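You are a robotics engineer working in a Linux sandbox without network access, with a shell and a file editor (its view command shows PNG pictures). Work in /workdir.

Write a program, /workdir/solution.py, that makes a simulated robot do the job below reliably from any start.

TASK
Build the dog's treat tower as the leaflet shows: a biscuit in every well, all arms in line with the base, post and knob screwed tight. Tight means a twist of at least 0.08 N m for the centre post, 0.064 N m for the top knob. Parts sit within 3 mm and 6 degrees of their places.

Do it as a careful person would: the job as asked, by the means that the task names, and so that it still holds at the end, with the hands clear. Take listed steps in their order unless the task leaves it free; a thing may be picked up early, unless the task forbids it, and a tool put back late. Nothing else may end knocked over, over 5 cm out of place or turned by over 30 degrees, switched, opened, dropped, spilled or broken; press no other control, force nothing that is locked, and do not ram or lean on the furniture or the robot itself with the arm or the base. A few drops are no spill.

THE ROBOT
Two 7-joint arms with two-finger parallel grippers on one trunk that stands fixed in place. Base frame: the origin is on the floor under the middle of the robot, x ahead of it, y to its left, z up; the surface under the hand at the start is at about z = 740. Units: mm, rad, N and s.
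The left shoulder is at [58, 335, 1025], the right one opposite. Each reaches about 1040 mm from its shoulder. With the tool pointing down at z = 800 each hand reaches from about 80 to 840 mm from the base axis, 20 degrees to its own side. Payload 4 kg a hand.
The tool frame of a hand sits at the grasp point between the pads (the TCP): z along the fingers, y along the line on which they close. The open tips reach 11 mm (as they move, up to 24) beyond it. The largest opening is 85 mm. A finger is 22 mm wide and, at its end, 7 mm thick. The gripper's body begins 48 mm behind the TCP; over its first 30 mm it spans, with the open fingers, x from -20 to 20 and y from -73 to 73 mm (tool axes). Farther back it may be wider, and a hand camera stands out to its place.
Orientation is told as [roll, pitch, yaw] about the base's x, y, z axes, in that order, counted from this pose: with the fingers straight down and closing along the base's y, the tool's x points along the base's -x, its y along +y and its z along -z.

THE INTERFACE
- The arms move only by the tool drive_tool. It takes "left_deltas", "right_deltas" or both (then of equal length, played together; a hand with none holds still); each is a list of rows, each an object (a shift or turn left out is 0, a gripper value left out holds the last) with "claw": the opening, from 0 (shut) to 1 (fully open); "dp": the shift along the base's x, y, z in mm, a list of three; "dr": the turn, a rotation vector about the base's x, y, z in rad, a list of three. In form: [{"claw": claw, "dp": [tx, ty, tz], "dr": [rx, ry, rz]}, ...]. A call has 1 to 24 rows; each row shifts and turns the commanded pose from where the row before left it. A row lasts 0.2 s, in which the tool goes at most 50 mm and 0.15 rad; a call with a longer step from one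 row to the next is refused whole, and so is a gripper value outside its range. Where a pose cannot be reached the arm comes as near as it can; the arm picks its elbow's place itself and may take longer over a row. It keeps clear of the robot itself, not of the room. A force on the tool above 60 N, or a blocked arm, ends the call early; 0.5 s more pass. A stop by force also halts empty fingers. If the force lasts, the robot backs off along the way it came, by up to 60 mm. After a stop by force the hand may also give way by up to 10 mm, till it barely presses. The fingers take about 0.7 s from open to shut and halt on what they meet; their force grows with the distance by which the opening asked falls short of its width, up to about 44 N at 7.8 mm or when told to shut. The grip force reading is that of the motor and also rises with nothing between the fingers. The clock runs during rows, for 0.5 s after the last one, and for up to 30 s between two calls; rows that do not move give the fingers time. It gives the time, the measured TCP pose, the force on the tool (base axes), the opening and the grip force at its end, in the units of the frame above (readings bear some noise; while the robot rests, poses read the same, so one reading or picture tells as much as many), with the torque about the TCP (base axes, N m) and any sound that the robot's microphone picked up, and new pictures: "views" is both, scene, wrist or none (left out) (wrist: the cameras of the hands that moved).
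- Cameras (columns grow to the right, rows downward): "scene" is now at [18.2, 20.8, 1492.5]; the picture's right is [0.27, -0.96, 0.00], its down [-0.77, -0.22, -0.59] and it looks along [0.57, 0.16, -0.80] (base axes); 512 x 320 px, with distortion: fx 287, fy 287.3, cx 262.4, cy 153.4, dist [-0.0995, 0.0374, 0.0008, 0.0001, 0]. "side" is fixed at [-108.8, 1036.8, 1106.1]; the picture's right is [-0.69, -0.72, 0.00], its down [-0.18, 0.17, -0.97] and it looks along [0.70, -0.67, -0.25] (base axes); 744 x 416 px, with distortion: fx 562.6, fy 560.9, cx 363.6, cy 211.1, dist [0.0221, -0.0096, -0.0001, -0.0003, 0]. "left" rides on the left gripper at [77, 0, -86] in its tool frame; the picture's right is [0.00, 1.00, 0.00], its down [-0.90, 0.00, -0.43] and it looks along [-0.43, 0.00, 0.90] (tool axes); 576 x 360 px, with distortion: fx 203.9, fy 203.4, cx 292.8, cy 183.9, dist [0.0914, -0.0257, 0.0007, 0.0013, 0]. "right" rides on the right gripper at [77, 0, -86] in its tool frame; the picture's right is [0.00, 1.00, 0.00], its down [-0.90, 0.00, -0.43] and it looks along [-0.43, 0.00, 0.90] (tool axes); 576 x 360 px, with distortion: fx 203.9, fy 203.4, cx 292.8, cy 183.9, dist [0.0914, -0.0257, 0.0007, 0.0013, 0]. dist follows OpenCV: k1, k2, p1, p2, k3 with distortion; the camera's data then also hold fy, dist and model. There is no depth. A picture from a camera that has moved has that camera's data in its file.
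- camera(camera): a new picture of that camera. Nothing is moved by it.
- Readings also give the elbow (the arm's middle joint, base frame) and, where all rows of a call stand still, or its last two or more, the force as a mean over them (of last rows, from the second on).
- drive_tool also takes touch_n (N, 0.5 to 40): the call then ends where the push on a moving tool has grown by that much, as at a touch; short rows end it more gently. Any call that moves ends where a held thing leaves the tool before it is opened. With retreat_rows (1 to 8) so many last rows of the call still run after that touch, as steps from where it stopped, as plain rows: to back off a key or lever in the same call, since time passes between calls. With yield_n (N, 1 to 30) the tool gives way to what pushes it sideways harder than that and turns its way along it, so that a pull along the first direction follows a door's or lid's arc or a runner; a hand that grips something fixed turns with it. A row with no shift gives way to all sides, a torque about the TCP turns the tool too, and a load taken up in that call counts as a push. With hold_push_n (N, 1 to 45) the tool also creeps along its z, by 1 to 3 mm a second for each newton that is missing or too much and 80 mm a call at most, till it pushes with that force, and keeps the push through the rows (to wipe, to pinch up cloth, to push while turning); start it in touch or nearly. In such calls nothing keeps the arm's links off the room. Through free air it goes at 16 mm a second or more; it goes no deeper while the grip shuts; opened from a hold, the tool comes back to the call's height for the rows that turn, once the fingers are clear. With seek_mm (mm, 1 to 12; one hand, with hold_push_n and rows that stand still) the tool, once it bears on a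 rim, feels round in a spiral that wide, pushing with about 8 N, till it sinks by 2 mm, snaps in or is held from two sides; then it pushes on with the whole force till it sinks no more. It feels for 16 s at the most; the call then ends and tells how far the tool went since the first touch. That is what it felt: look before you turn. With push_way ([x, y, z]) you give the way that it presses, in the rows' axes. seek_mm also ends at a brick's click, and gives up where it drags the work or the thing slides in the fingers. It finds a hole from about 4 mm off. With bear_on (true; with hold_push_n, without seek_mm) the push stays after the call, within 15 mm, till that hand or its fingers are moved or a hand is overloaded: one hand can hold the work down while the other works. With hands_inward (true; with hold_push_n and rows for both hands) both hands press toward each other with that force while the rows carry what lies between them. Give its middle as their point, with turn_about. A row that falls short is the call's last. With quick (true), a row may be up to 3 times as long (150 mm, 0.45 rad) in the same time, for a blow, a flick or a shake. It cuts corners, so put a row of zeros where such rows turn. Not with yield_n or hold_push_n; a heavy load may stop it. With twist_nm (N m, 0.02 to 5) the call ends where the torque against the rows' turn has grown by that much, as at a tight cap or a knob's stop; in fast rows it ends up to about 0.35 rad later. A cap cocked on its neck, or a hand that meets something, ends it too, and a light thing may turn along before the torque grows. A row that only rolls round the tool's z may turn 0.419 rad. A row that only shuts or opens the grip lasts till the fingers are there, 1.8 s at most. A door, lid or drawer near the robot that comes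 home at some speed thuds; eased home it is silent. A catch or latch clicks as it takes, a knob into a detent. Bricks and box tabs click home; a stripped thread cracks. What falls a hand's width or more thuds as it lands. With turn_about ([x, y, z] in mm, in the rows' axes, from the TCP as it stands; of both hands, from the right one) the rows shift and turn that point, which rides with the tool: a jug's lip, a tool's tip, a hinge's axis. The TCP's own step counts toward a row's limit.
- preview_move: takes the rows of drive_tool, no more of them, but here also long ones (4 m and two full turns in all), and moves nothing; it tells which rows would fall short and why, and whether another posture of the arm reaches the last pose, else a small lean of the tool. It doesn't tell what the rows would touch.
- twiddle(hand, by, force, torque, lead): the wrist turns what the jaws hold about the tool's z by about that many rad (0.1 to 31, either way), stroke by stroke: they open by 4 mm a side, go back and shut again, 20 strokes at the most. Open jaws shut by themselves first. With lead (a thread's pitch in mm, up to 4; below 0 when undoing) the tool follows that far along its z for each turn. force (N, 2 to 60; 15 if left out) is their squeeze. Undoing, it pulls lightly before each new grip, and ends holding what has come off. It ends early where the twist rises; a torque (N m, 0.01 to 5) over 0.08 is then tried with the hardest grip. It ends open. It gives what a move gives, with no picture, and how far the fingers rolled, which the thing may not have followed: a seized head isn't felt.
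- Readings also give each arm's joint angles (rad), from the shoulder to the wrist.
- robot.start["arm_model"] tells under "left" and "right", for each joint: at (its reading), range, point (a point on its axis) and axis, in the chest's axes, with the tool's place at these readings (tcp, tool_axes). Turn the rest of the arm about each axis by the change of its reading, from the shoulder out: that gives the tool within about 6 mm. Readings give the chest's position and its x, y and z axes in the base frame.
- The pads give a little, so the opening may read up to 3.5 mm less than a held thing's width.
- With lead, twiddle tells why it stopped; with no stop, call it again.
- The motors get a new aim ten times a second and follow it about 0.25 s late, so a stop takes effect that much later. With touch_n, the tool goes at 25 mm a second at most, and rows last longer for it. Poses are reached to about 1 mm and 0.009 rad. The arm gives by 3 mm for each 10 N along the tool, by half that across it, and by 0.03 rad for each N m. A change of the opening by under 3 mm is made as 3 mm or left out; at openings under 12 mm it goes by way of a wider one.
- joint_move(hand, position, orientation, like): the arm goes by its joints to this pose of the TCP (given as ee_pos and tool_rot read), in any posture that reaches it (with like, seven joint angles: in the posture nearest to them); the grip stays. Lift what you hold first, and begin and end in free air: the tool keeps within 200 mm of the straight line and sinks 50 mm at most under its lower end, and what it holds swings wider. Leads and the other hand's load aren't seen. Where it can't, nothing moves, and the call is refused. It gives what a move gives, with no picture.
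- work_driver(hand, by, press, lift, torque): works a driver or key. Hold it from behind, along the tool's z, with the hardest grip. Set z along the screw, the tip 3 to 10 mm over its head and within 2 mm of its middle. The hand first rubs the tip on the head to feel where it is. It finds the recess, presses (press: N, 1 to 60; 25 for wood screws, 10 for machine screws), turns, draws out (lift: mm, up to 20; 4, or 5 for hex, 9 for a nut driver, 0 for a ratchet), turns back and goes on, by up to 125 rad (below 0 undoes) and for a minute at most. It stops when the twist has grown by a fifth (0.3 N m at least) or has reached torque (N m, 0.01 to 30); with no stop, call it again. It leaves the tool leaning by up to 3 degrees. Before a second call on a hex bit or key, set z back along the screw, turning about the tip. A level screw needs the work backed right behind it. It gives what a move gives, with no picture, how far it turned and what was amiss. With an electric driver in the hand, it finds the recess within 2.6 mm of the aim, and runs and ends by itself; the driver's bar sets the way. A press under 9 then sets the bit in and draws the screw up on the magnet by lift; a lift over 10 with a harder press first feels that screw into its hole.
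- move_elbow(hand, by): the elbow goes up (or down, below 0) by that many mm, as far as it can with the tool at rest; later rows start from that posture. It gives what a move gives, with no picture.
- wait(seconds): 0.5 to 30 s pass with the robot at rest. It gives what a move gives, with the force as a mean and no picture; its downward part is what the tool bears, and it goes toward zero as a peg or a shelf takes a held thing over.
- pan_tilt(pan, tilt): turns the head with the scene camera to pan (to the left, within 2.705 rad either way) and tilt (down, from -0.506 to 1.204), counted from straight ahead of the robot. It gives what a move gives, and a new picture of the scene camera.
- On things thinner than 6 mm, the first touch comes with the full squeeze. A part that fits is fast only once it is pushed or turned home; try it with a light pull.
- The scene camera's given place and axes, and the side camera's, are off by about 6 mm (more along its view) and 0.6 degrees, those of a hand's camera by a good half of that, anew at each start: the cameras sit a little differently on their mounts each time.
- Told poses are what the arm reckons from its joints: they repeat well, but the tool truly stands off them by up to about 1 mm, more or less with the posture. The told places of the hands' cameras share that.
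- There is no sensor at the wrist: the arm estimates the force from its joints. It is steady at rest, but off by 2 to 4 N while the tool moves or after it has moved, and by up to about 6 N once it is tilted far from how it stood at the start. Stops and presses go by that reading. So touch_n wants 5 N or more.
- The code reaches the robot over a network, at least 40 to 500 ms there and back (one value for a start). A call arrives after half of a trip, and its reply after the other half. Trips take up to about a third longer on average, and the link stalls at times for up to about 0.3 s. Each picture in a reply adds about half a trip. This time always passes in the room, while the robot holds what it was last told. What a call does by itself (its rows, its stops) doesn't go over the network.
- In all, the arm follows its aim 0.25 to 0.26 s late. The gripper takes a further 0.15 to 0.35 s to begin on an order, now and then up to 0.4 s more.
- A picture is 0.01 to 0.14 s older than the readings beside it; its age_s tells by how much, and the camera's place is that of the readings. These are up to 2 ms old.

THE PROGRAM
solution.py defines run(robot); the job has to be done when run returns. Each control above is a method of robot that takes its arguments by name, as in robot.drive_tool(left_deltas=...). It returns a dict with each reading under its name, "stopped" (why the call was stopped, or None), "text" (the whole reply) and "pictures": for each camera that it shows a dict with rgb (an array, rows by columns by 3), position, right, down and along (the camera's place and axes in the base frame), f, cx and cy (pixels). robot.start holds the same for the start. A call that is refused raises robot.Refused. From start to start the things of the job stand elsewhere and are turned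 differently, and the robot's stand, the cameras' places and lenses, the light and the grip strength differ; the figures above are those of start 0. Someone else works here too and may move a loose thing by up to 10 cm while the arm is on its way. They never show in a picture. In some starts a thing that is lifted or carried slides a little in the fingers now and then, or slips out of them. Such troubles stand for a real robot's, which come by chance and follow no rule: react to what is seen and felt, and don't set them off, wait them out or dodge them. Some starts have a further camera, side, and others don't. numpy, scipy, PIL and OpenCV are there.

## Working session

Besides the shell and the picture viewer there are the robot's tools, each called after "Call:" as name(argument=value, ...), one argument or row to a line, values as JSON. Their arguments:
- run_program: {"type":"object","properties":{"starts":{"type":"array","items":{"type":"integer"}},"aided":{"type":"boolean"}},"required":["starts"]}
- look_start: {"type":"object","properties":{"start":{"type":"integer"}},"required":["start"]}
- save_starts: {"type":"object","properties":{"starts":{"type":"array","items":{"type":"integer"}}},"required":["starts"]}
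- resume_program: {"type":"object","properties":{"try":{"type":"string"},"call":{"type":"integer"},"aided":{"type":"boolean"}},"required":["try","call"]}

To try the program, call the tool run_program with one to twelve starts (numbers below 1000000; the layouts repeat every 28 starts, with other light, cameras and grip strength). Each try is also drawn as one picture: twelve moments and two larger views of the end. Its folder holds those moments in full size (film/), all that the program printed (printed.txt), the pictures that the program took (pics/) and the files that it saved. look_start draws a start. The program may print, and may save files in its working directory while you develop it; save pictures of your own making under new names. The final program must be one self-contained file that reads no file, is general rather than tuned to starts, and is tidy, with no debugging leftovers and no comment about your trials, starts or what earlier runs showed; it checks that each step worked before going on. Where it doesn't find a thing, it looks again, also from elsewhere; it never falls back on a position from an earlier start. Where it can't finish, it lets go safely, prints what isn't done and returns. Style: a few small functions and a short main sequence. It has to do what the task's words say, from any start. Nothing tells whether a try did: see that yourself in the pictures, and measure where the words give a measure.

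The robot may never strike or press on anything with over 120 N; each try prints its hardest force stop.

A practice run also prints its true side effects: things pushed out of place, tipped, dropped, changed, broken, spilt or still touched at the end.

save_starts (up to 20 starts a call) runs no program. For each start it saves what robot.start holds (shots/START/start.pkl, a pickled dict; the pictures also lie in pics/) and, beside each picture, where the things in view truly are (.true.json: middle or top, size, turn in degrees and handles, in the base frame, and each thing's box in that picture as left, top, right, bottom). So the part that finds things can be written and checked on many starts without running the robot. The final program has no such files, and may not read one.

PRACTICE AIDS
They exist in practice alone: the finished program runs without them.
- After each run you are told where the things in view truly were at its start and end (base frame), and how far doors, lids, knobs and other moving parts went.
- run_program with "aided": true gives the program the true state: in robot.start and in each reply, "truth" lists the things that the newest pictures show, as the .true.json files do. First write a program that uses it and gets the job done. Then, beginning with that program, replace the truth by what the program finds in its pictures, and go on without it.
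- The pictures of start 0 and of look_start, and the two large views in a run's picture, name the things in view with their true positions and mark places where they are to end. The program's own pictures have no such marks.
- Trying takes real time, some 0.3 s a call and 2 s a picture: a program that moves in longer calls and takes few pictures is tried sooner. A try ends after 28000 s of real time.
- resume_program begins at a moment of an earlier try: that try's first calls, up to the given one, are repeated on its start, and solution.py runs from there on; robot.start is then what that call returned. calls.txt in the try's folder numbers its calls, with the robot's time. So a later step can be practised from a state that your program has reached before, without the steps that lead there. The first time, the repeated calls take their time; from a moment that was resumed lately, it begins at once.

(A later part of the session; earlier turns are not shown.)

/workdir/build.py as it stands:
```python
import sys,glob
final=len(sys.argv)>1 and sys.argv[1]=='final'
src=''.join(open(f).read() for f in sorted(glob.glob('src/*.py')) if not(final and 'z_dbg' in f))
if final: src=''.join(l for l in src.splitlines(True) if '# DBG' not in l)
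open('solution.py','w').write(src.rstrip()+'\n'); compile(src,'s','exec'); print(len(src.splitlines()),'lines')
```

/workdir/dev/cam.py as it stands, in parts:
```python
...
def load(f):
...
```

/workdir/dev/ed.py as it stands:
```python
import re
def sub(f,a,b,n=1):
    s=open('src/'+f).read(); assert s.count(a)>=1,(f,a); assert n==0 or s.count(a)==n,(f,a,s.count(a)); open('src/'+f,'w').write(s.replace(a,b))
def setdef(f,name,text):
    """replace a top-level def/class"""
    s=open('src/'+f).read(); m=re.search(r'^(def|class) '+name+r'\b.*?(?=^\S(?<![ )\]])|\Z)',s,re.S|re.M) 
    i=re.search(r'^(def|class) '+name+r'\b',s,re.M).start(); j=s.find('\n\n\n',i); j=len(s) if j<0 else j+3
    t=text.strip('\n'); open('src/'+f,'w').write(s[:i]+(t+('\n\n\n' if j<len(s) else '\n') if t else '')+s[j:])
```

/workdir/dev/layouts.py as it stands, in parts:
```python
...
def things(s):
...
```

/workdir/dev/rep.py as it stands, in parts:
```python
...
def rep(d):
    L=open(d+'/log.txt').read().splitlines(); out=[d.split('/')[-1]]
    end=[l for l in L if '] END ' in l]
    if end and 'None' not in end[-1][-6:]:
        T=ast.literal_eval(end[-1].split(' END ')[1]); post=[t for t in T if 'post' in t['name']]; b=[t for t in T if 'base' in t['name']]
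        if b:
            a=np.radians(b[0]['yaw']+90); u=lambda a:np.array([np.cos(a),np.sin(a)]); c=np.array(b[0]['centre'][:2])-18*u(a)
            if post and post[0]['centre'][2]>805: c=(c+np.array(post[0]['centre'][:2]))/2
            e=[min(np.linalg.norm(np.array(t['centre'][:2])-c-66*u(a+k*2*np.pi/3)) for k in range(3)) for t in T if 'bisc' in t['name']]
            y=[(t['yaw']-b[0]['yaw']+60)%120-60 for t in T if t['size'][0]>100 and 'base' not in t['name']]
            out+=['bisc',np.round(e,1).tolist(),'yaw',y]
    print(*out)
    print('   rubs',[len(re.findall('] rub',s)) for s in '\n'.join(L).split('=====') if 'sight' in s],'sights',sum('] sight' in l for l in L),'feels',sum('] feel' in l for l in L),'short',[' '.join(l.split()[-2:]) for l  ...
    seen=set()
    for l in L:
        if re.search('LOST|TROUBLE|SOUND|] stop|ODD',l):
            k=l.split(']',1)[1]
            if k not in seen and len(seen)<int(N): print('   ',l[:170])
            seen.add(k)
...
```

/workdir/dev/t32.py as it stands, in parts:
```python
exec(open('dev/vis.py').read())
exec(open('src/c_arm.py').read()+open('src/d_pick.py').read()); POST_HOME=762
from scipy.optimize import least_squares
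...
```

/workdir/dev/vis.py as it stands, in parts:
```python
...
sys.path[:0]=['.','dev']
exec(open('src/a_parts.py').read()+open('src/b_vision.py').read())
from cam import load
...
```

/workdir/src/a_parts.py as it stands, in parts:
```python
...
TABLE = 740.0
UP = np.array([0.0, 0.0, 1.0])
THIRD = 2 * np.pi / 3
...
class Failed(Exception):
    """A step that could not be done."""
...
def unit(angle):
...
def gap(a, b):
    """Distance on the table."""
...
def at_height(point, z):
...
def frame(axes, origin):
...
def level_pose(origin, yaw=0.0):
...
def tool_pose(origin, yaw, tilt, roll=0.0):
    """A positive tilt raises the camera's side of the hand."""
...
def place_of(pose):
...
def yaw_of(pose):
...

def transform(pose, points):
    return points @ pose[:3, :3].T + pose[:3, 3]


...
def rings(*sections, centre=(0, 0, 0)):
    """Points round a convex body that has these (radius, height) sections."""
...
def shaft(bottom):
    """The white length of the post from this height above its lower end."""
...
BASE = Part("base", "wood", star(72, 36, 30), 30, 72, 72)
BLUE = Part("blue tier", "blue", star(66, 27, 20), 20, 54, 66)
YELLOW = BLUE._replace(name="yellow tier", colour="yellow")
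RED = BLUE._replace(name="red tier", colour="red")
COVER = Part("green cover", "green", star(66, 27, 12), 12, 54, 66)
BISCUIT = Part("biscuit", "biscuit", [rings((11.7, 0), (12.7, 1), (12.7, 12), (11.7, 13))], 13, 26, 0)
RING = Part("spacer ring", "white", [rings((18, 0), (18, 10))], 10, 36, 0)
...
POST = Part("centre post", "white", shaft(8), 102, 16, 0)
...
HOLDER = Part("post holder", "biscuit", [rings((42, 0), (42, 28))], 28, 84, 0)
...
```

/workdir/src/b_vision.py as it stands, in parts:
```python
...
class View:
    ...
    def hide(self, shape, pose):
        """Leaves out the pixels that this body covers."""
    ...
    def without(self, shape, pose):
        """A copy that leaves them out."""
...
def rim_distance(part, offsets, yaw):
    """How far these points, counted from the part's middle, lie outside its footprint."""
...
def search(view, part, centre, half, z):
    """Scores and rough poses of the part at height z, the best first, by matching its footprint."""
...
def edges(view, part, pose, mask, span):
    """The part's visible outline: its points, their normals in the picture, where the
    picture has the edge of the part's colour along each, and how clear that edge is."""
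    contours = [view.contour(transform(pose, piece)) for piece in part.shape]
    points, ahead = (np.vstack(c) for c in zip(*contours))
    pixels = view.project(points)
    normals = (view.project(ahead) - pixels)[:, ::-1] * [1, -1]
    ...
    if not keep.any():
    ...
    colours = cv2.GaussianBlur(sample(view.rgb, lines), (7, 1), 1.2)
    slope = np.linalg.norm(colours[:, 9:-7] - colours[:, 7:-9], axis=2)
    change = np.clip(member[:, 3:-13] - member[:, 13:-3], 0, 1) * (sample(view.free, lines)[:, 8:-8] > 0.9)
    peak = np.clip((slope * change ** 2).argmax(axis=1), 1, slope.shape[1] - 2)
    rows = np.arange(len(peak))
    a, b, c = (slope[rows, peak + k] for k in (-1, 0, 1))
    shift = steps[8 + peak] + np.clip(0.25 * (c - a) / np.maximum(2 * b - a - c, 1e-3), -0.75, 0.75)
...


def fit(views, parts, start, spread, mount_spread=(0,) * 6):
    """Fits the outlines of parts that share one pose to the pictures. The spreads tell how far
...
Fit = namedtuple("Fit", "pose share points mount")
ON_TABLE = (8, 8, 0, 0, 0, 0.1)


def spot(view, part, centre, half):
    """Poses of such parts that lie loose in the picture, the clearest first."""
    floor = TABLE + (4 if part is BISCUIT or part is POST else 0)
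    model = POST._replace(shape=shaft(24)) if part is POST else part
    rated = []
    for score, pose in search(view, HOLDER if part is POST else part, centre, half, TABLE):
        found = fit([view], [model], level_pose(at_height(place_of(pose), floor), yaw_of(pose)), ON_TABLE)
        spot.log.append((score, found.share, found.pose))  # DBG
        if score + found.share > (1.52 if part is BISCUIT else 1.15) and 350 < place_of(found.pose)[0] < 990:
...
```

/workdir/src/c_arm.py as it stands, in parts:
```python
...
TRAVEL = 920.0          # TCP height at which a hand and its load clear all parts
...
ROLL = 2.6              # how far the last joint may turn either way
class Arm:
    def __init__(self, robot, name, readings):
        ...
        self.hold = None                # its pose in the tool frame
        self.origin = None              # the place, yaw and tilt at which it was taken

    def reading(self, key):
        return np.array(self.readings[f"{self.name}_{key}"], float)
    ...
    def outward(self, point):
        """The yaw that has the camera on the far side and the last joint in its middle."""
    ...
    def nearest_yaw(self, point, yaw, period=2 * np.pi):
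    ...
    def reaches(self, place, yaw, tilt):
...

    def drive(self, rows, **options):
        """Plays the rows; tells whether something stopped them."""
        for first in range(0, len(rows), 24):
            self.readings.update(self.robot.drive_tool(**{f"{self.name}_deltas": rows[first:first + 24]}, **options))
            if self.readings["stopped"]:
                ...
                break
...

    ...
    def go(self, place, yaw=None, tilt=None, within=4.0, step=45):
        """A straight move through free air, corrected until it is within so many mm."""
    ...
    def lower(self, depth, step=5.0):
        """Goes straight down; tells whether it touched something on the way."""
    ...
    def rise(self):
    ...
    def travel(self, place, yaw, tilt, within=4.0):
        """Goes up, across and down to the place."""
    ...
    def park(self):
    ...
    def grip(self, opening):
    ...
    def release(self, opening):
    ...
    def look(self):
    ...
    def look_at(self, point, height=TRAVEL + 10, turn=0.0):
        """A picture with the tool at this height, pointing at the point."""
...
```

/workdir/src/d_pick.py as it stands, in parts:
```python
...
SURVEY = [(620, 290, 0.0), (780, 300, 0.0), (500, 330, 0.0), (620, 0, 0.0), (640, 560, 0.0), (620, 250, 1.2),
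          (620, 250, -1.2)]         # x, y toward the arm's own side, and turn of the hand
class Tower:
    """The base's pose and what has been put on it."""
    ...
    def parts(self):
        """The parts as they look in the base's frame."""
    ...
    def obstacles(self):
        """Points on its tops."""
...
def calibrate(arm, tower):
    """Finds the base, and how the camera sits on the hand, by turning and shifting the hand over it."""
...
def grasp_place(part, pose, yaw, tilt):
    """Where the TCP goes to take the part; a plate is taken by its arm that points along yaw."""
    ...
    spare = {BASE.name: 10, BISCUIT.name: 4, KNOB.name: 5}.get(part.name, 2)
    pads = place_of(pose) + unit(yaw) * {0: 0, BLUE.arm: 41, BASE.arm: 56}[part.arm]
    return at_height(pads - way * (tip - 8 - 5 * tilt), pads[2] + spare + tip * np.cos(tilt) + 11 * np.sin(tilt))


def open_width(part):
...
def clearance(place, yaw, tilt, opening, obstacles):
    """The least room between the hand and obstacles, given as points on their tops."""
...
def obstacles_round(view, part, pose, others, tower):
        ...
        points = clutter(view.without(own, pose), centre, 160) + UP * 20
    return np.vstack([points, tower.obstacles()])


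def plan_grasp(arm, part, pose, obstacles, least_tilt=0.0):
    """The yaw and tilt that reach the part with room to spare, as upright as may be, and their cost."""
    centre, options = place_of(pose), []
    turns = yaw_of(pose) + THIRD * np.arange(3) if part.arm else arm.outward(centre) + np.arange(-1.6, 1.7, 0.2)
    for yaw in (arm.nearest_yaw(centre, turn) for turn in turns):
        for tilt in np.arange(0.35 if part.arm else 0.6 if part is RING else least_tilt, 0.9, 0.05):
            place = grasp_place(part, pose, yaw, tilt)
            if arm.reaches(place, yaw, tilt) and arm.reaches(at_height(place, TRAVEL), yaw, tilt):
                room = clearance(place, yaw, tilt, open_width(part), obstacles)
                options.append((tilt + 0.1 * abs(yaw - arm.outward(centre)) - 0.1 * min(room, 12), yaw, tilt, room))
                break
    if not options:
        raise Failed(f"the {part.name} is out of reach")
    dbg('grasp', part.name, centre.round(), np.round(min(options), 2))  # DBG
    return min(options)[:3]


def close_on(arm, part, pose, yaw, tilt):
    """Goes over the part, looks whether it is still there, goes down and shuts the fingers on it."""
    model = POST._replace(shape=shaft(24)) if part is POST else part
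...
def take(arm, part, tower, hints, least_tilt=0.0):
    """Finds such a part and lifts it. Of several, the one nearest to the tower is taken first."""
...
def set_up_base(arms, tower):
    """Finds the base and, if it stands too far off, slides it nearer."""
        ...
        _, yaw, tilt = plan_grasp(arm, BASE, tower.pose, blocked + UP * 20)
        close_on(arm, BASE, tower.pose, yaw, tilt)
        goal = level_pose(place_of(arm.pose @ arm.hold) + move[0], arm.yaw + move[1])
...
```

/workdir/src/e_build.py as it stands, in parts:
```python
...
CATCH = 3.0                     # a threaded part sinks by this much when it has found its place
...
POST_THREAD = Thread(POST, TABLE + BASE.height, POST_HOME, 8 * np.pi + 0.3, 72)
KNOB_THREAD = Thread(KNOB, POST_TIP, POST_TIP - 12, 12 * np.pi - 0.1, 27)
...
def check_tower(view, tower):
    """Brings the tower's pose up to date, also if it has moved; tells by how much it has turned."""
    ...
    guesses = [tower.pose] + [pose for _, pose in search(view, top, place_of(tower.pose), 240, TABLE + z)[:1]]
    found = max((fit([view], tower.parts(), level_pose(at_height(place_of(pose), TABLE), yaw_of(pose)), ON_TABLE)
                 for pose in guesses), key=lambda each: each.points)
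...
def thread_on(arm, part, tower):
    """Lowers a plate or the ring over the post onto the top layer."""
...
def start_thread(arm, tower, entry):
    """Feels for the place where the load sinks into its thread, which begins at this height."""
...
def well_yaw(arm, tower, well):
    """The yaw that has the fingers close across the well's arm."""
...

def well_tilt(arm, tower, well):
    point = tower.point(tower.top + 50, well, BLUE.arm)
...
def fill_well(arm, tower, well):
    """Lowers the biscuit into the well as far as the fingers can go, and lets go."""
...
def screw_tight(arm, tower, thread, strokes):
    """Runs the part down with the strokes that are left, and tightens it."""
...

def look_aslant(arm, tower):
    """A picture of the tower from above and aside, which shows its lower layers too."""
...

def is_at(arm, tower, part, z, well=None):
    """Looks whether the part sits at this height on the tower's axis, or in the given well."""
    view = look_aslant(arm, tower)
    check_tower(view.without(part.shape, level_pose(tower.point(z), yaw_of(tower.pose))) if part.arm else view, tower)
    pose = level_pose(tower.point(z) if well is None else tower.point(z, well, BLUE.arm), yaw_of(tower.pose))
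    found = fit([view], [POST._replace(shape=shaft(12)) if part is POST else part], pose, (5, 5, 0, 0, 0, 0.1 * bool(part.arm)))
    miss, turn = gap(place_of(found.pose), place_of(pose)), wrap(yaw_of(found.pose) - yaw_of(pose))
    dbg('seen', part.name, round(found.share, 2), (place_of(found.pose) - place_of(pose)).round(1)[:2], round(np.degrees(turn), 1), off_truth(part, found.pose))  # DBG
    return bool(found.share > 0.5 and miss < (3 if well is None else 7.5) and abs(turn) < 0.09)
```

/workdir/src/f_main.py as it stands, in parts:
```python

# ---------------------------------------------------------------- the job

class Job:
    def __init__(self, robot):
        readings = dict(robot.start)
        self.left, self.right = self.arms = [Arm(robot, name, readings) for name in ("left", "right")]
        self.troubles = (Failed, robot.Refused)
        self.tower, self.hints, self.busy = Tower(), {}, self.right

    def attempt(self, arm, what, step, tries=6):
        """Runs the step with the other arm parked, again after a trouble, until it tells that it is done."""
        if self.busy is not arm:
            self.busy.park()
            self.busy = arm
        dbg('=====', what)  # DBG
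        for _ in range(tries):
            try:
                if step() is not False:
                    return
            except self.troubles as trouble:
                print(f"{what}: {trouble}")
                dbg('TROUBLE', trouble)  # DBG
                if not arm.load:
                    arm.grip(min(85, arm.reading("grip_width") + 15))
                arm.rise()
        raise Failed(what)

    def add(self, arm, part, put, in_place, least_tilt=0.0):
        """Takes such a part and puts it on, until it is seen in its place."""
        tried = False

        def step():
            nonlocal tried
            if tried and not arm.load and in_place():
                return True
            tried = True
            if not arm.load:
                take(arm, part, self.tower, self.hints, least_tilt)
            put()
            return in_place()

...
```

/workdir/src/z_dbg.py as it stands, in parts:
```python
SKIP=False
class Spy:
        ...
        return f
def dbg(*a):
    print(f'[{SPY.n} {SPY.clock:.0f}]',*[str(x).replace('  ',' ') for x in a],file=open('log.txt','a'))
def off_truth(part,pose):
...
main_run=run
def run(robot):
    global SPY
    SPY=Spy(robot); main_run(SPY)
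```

```bash
cd /workdir && cp -r src /tmp/src_021 && cat > /tmp/e4.py <<'EOF'
exec(open('dev/ed.py').read())
sub('a_parts.py','''def transform(pose, points):''','''def slope(pose, yaw):
    """How steeply a part rises along yaw."""
    return -pose[:3, 2] @ unit(yaw)


def transform(pose, points):''')
sub('b_vision.py','''    slope = np.linalg.norm(colours[:, 9:-7] - colours[:, 7:-9], axis=2)''','''    contrast = np.linalg.norm(colours[:, 9:-7] - colours[:, 7:-9], axis=2)''')
sub('b_vision.py','''(slope * change ** 2).argmax(axis=1), 1, slope.shape[1] - 2)''','''(contrast * change ** 2).argmax(axis=1), 1, contrast.shape[1] - 2)''')
sub('b_vision.py','''(slope[rows, peak + k]''','''(contrast[rows, peak + k]''')
sub('b_vision.py','''ON_TABLE = (8, 8, 0, 0, 0, 0.1)
''','''FLAT = (8, 8, 0, 0, 0, 0.1)


def fit_loose(views, part, pose, propped=True):
    """Fits a loose part as it lies at the pose's height or, if that fits badly, propped on other things."""
    turn = 0.1 * bool(part.arm)
    flat = fit(views[-1:], [POST._replace(shape=shaft(24)) if part is POST else part], pose, (8, 8, 0, 0, 0, turn))
    if flat.share > 0.7 or part is POST or not propped:
        return flat
    ray = place_of(views[0].camera) - place_of(pose)
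    starts = [frame(pose[:3, :3], place_of(pose) + ray * rise / ray[2]) for rise in (0, 14, 28)]
    best = max((fit(views, [part], start, (8, 8, 10, turn, turn, turn)) for start in starts), key=lambda each: each.share)
    dbg('propped', part.name, round(flat.share, 2), round(best.share, 2), place_of(best.pose).round(1), best.pose[:3, 2].round(2), off_truth(part, best.pose))  # DBG
    return best if best.share > max(flat.share + 0.15, 0.55) and -6 < place_of(best.pose)[2] - TABLE < 125 else flat
''')
sub('b_vision.py','''def spot(view, part, centre, half):
    """Poses of such parts that lie loose in the picture, the clearest first."""
    floor = TABLE + (4 if part is BISCUIT or part is POST else 0)
    model = POST._replace(shape=shaft(24)) if part is POST else part
    rated = []
    for score, pose in search(view, HOLDER if part is POST else part, centre, half, TABLE):
        found = fit([view], [model], level_pose(at_height(place_of(pose), floor), yaw_of(pose)), ON_TABLE)
''','''def spot(view, part, centre, half, floor):
    """Poses of such parts that lie loose at about this height, the clearest first."""
    rated = []
    for score, pose in search(view, HOLDER if part is POST else part, centre, half, floor):
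        found = fit_loose([view], part, pose, propped=bool(part.arm) and part is not BASE)
''')
for f in ('e_build.py','d_pick.py'): 
    s=open('src/'+f).read(); open('src/'+f,'w').write(s.replace('ON_TABLE','FLAT'))
setdef('d_pick.py','find','''
def loose_parts(view, part, tower, centre, half):
    """Poses of such parts: those that have fallen onto the tower or, if there are none, those on the table."""
    if tower.has_post and not part.arm:
        wells = [rings((21, 0), centre=tower.point(tower.top, well, BLUE.arm)) for well in range(3)]
        strays = [pose for pose in spot(view.without(wells, np.eye(4)), part, tower.point(0), 110, tower.top)
                  if rim_distance(BLUE, place_of(pose) - tower.point(0), yaw_of(tower.pose)) < 0]
        if strays:
            return strays
    if tower.has_post:
        view.hide([piece for layer in tower.parts() for piece in layer.shape], tower.pose)
    return spot(view, part, centre, half, TABLE + 4 * (part is BISCUIT or part is POST))


def find(arm, part, tower, hint=None):
    """A close picture of a loose part and the poses of all such parts in it."""
    def hints():
        if hint is not None:
            yield at_height(hint, TABLE)
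        for x, y, turn in SURVEY:
            point = np.array([x, y * arm.side, TABLE])
            yield from map(place_of, loose_parts(arm.look_at(point, 1030, turn), part, tower, point, 440)[:2])

    arm.grip(85)
    for point in hints():
        view = arm.look_at(point, point[2] + (230 if part.arm or part is POST else 190))
        poses = loose_parts(view, part, tower, point, 240)
        if poses:
            return view, poses
    raise Failed(f"no {part.name} is to be seen")
''')
sub('d_pick.py','''    pads = place_of(pose) + unit(yaw) * {0: 0, BLUE.arm: 41, BASE.arm: 56}[part.arm]
    return at_height(pads - way * (tip - 8 - 5 * tilt), pads[2] + spare + tip * np.cos(tilt) + 11 * np.sin(tilt))''',
'''    pads = place_of(pose) + (unit(yaw) + UP * slope(pose, yaw)) * {0: 0, BLUE.arm: 41, BASE.arm: 56}[part.arm]
    return at_height(pads - way * (tip - 8 - 5 * tilt), pads[2] + spare + tip * np.cos(tilt) + 11 * abs(np.sin(tilt)))''')
sub('d_pick.py','''    return np.vstack([points, tower.obstacles()])''','''    points = np.vstack([points, tower.obstacles()])
    return points[points[:, 2] > centre[2] + 1]''')
setdef('d_pick.py','plan_grasp','''
def plan_grasp(arm, part, pose, obstacles, least_tilt=0.0):
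    """The cost, yaw and tilt of the grasp that has room to spare and is as upright as may be."""
    centre, options = place_of(pose), []
    turns = yaw_of(pose) + THIRD * np.arange(3) if part.arm else arm.outward(centre) + np.arange(-1.6, 1.7, 0.2)
    for yaw in (arm.nearest_yaw(centre, turn) for turn in turns):
        for tilt in np.arange(0.35 - slope(pose, yaw) if part.arm else 0.6 if part is RING else least_tilt, 0.9, 0.05):
            place = grasp_place(part, pose, yaw, tilt)
            if arm.reaches(place, yaw, tilt) and arm.reaches(at_height(place, TRAVEL), yaw, tilt):
                room = clearance(place, yaw, tilt, open_width(part), obstacles)
                blocked = sum(gap(place, where) < 10 and abs(yaw - how) < 0.5 for where, how in arm.blocked)
                awkward = tilt + 0.1 * abs(yaw - arm.outward(centre)) + 3 * abs(slope(pose, yaw + np.pi / 2))
                options.append((awkward + 2 * blocked - 0.1 * min(room, 12), yaw, tilt))
                break
    if not options:
        raise Failed(f"the {part.name} is out of reach")
    dbg('grasp', part.name, centre.round(), np.round(min(options), 2))  # DBG
    return min(options)
''')
setdef('d_pick.py','close_on','''
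def close_on(arm, view, part, pose, yaw, tilt):
    """Goes over the part that the view showed, looks whether it is still there, goes down and shuts the fingers."""
    pose = pose @ level_pose(np.zeros(3), yaw - yaw_of(pose))
    arm.grip(open_width(part))
    arm.travel(grasp_place(part, pose, yaw, tilt) + UP * (60 if part is POST else 40), yaw, tilt)
    found = fit_loose([view, arm.look()], part, pose)
    dbg('hover', part.name, round(found.share, 2), (place_of(found.pose) - place_of(pose)).round(1), off_truth(part, found.pose), round(fit.last[0][12], 2))  # DBG
    if found.share < 0.45 or gap(place_of(found.pose), place_of(pose)) > 8:
        raise Failed(f"the {part.name} is not where it was")
    yaw = arm.nearest_yaw(place_of(pose), yaw_of(found.pose))
    place = grasp_place(part, found.pose, yaw, tilt)
    arm.go(place + UP * (50 if part is POST else 28), yaw, tilt, within=0.7)
    if arm.lower(arm.place[2] - place[2]) and arm.place[2] > place[2] + 3:
        arm.blocked.append((place, yaw))
        raise Failed(f"the fingers met something above the {part.name}")
    arm.grip(part.width - 3.5 if part is BISCUIT else 0)
    dbg('grip', arm.reading('grip_width'), arm.reading('grip_force'), (arm.place - place).round(1))  # DBG
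    if not -(2.2 if part is BISCUIT else 5) < arm.reading("grip_width") - part.width < 3:
        raise Failed(f"the fingers have not got the {part.name}")
    square = tool_pose(np.zeros(3), 0, arm.tilt + slope(found.pose, yaw))[:3, :3].T
    arm.hold = frame(square, place_of(np.linalg.inv(arm.pose) @ found.pose) * [1, 0, 1])
    arm.load, arm.origin = part, (arm.place, yaw, tilt)


def put_back(arm):
    """Sets the load down where it was taken."""
    place, yaw, tilt = arm.origin
    arm.travel(place + UP * 40, yaw, tilt, within=0.7)
    arm.lower(40)
    arm.release(open_width(arm.load))
''')
sub('d_pick.py','close_on(arm, part, pose, yaw, tilt)\n    arm.go','close_on(arm, view, part, pose, yaw, tilt)\n    arm.go')
sub('d_pick.py','close_on(arm, BASE, tower.pose','close_on(arm, view, BASE, tower.pose')
sub('c_arm.py','''        self.origin = None              # the place, yaw and tilt at which it was taken
''','''        self.origin = None              # the place, yaw and tilt at which it was taken
        self.blocked = []               # places and yaws at which the fingers met something
''')
sub('c_arm.py','''    def drive(self, rows''','''    def least_tilt(self, place, yaw):
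        return next((tilt for tilt in np.arange(0, 0.6, 0.05) if self.reaches(place, yaw, tilt)), 0.6)

    def drive(self, rows''')
setdef('e_build.py','well_tilt','')
setdef('e_build.py','look_aslant','')
setdef('e_build.py','is_at','''
def is_at(arm, tower, part, z, well=None):
    """Looks, if need be from two sides, whether the part sits at this height on the tower's axis
    or in the given well. The axis is looked at from aside, which shows the lower layers too."""
    def goal():
        return level_pose(tower.point(z) if well is None else tower.point(z, well, BLUE.arm), yaw_of(tower.pose))

    arm.grip(85)
    for turn in (0, 0.9 * arm.side):
        aside = unit(arm.outward(tower.point(0)) + turn - arm.side * np.pi / 2) * 1.5 * (tower.top - TABLE) * (well is None)
        view = arm.look_at(at_height(place_of(goal()) + aside, tower.top), tower.top + 170, turn)
        check_tower(view.without(part.shape, goal()) if part.arm else view, tower)
        found = fit([view], [POST._replace(shape=shaft(12)) if part is POST else part], goal(), (5, 5, 0, 0, 0, 0.1 * bool(part.arm)))
        miss = np.linalg.inv(goal()) @ found.pose
        dbg('seen', part.name, round(found.share, 2), (place_of(found.pose) - place_of(goal())).round(1)[:2], round(np.degrees(yaw_of(miss)), 1), off_truth(part, found.pose))  # DBG
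        if found.share > 0.5 and np.linalg.norm(place_of(miss)) < (3 if well is None else 8.5) and abs(yaw_of(miss)) < 0.09:
            return True
    return False
''')
open('src/f_main.py','w').write('''

# ---------------------------------------------------------------- the job

class Job:
    def __init__(self, robot):
        readings = dict(robot.start)
        self.left, self.right = self.arms = [Arm(robot, name, readings) for name in ("left", "right")]
        self.troubles = (Failed, robot.Refused)
        self.tower, self.hints, self.busy = Tower(), {}, self.right

    def attempt(self, arm, what, step, tries=6):
        """Runs the step with the other arm parked, again after a trouble, until it tells that it is done."""
        if self.busy is not arm:
            self.busy.park()
            self.busy = arm
        dbg('=====', what)  # DBG
        for _ in range(tries):
            try:
                if step() is not False:
                    return
            except self.troubles as trouble:
                print(f"{what}: {trouble}")
                dbg('TROUBLE', trouble)  # DBG
                if not arm.load:
                    arm.grip(min(85, arm.reading("grip_width") + 15))
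                arm.rise()
        raise Failed(what)

    def add(self, arm, part, put, z, well=None, least_tilt=0.0):
        """Takes such a part and puts it on, until it is seen in its place."""
        tried = False

        def step():
            nonlocal tried
            if tried and not arm.load:
                self.hints[part.name] = arm.place
                if is_at(arm, self.tower, part, z, well):
                    return True
            tried = True
            if not arm.load:
                take(arm, part, self.tower, self.hints, least_tilt)
            put()
            return is_at(arm, self.tower, part, z, well)

        self.attempt(arm, f"putting on the {part.name}", step)

    def set_up(self):
        self.attempt(self.left, "setting up the base", lambda: set_up_base(self.arms, self.tower))
        self.attempt(self.right, "measuring the base", lambda: calibrate(self.right, self.tower))

    def screw_on(self, thread):
        arm, tower, part = self.right, self.tower, thread.part
        tilt = arm.least_tilt(tower.point(TRAVEL), arm.outward(tower.point(0)))
        self.add(arm, part, lambda: start_thread(arm, tower, thread.entry), thread.entry - CATCH, least_tilt=tilt)
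        tower.has_post = True
        nearer = min(self.arms, key=lambda each: gap(each.shoulder, tower.point(0)))
        strokes = list(np.diff([*np.arange(0, thread.angle, 2 * ROLL), thread.angle]))
        self.attempt(nearer, f"tightening the {part.name}", lambda: screw_tight(nearer, tower, thread, strokes), 3)

    def stack(self, arm, part):
        self.add(arm, part, lambda: thread_on(arm, part, self.tower), self.tower.top)
        self.tower.layers.append((part, self.tower.top - TABLE))

    def fill(self, well):
        arm, tower = self.right, self.tower
        tilt = arm.least_tilt(tower.point(tower.top + 50, well, BLUE.arm), well_yaw(arm, tower, well))
        self.add(arm, BISCUIT, lambda: fill_well(arm, tower, well), tower.top - 15, well, tilt)

    def leave(self):
        """Takes the working hand away, empty."""
        try:
            if self.busy.load:
                put_back(self.busy)
            self.busy.park()
        except self.troubles as trouble:
            print(f"taking the hand away: {trouble}")


def run(robot):
    job = Job(robot)
    try:
        job.set_up()
        job.screw_on(POST_THREAD)
        for tier in (BLUE, YELLOW, RED):
            job.stack(job.left, tier)
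            for well in range(3):
                if SKIP: break  # DBG
                job.fill(well)
        job.stack(job.right, COVER)
        job.stack(job.right, RING)
        job.screw_on(KNOB_THREAD)
        print("The tower is built.")
    except job.troubles as trouble:
        print(f"Not done: {trouble}, and the steps after it.")
    job.leave()
    job.busy.look_at(job.tower.point(800), 1000); dbg('END', SPY.truth)  # DBG
''')
EOF
python3 /tmp/e4.py && python3 build.py && cat dev/reg.py
```

```text
1081 lines
# regression of spot() on the saved starts' hand pictures
exec(open('dev/vis.py').read())
names={'base':BASE,'blue':BLUE,'yellow':YELLOW,'red':RED,'green':COVER,'bisc':BISCUIT,'ring':RING,'knob':KNOB,'post':POST}
want=sys.argv[1:] or list(names)
tot={}
for s in range(28):
    T=truth(s)
    for cam in ('left','right'):
        p=load(f'shots/{s}/pics/000_{cam}.png'); v=View(p,85,np.eye(4))
        for k in want:
            part=names[k]; tr=[c for n,c,a in T if k in n and not(k=='red' and 'tier' not in n)]
            ps=spot(v,part,np.array([640,200 if cam=='left' else -100,740.]),440)
            good=[q for q in ps if tr and min(gap(place_of(q),c) for c in tr)<12]
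            t=tot.setdefault(k,[0,0]); t[0]+=len(good); t[1]+=len(ps)-len(good)
            if len(ps)>len(good) and tr and k!='bisc' or k=='bisc' and len(ps)>9: print(s,cam,k,[place_of(q).round()[:2] for q in ps if not any(q is g for g in good)])
            if k=='bisc' and ps:
                m=np.median([place_of(q) for q in ps],axis=0); far=[place_of(q).round()[:2] for q in ps if gap(place_of(q),m)>110]
                if far: print('far',s,cam,far)
print(tot)
```

```bash
cd /workdir && cat > /tmp/e5.py <<'EOF'
exec(open('dev/ed.py').read())
sub('c_arm.py','''        for first in range(0, len(rows), 24):
''','''        rows = maybe_drop(self, rows, options)  # DBG
        for first in range(0, len(rows), 24):
''')
sub('z_dbg.py','''def dbg(*a):''','''DROPS={}
def maybe_drop(arm,rows,options):
    """test hook: the program itself opens the hand in mid carry"""
    if not arm.load or options or 'claw' in rows[0] or DROPS.get(arm.load.name,(0,0))[0]<1: return rows
    n,p=DROPS[arm.load.name]
    for i,row in enumerate(rows):
        if np.linalg.norm(row.get('dp',[0]))>14 and SPY.rng.random()<p:
            DROPS[arm.load.name]=n-1,p
            r=arm.robot.drive_tool(**{arm.name+'_deltas':rows[:i]+[{**row,'claw':1}]+rows[i+1:i+3]})
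            dbg('TESTDROP',arm.load.name,r[arm.name+'_ee_pos'])
            return [{'claw':0.1}]
    return rows
def dbg(*a):''')
sub('z_dbg.py','''SPY=Spy(robot); main_run(SPY)''','''SPY=Spy(robot); SPY.rng=np.random.default_rng(int(abs(sum(robot.start['left_ee_pos']))*10)); main_run(SPY)''')
sub('z_dbg.py','''DROPS={}''','''DROPS={'blue tier':(1,.03),'yellow tier':(1,.03),'red tier':(1,.03),'green cover':(1,.06),'biscuit':(1,.01),'spacer ring':(1,.04),'top knob':(1,.05)}''')
s=open('dev/reg.py').read().replace('740.]),440)','740.]),440,TABLE+4*(part is BISCUIT or part is POST))'); open('dev/reg.py','w').write(s)
s=open('dev/vis.py').read().replace("exec(open('src/a_parts.py')","dbg=lambda *a:0; off_truth=lambda *a:''\nexec(open('src/a_parts.py')"); open('dev/vis.py','w').write(s)
s=open('dev/rep.py').read().replace("LOST|TROUBLE","TESTDROP|TROUBLE"); open('dev/rep.py','w').write(s)
EOF
python3 /tmp/e5.py && python3 build.py && time python3 dev/reg.py blue yellow red green post bisc
```

```text
1094 lines
3 right red [array([786., 221.])]
13 right red [array([777., 339.])]
14 left blue [array([719., 570.])]
14 left yellow [array([601., 362.])]
14 left red [array([865., 300.])]
19 left red [array([761., 376.])]
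21 left green [array([ 711., -197.])]
23 right yellow [array([511., 166.])]
23 right red [array([790., 160.])]
26 right red [array([710., 249.])]
{'blue': [24, 1], 'yellow': [35, 2], 'red': [36, 6], 'green': [39, 1], 'post': [31, 0], 'bisc': [412, 9]}
real	1m9.776s
user	1m4.946s
sys	0m3.415s
```

```bash
cd /workdir && cat > /tmp/e6.py <<'EOF'
exec(open('dev/ed.py').read())
sub('b_vision.py','''    """Fits a loose part as it lies at the pose's height or, if that fits badly, propped on other things."""
    turn = 0.1 * bool(part.arm)
    flat = fit(views[-1:], [POST._replace(shape=shaft(24)) if part is POST else part], pose, (8, 8, 0, 0, 0, turn))
''','''    """Fits a loose part as it lies flat or, if that fits badly, propped on other things."""
    turn = 0.1 * bool(part.arm)
    start = level_pose(at_height(place_of(pose), TABLE), yaw_of(pose)) if part.arm else pose
    flat = fit(views[-1:], [POST._replace(shape=shaft(24)) if part is POST else part], start, (8, 8, 0, 0, 0, turn))
''')
EOF
python3 /tmp/e6.py && python3 build.py
```

```text
1095 lines
```

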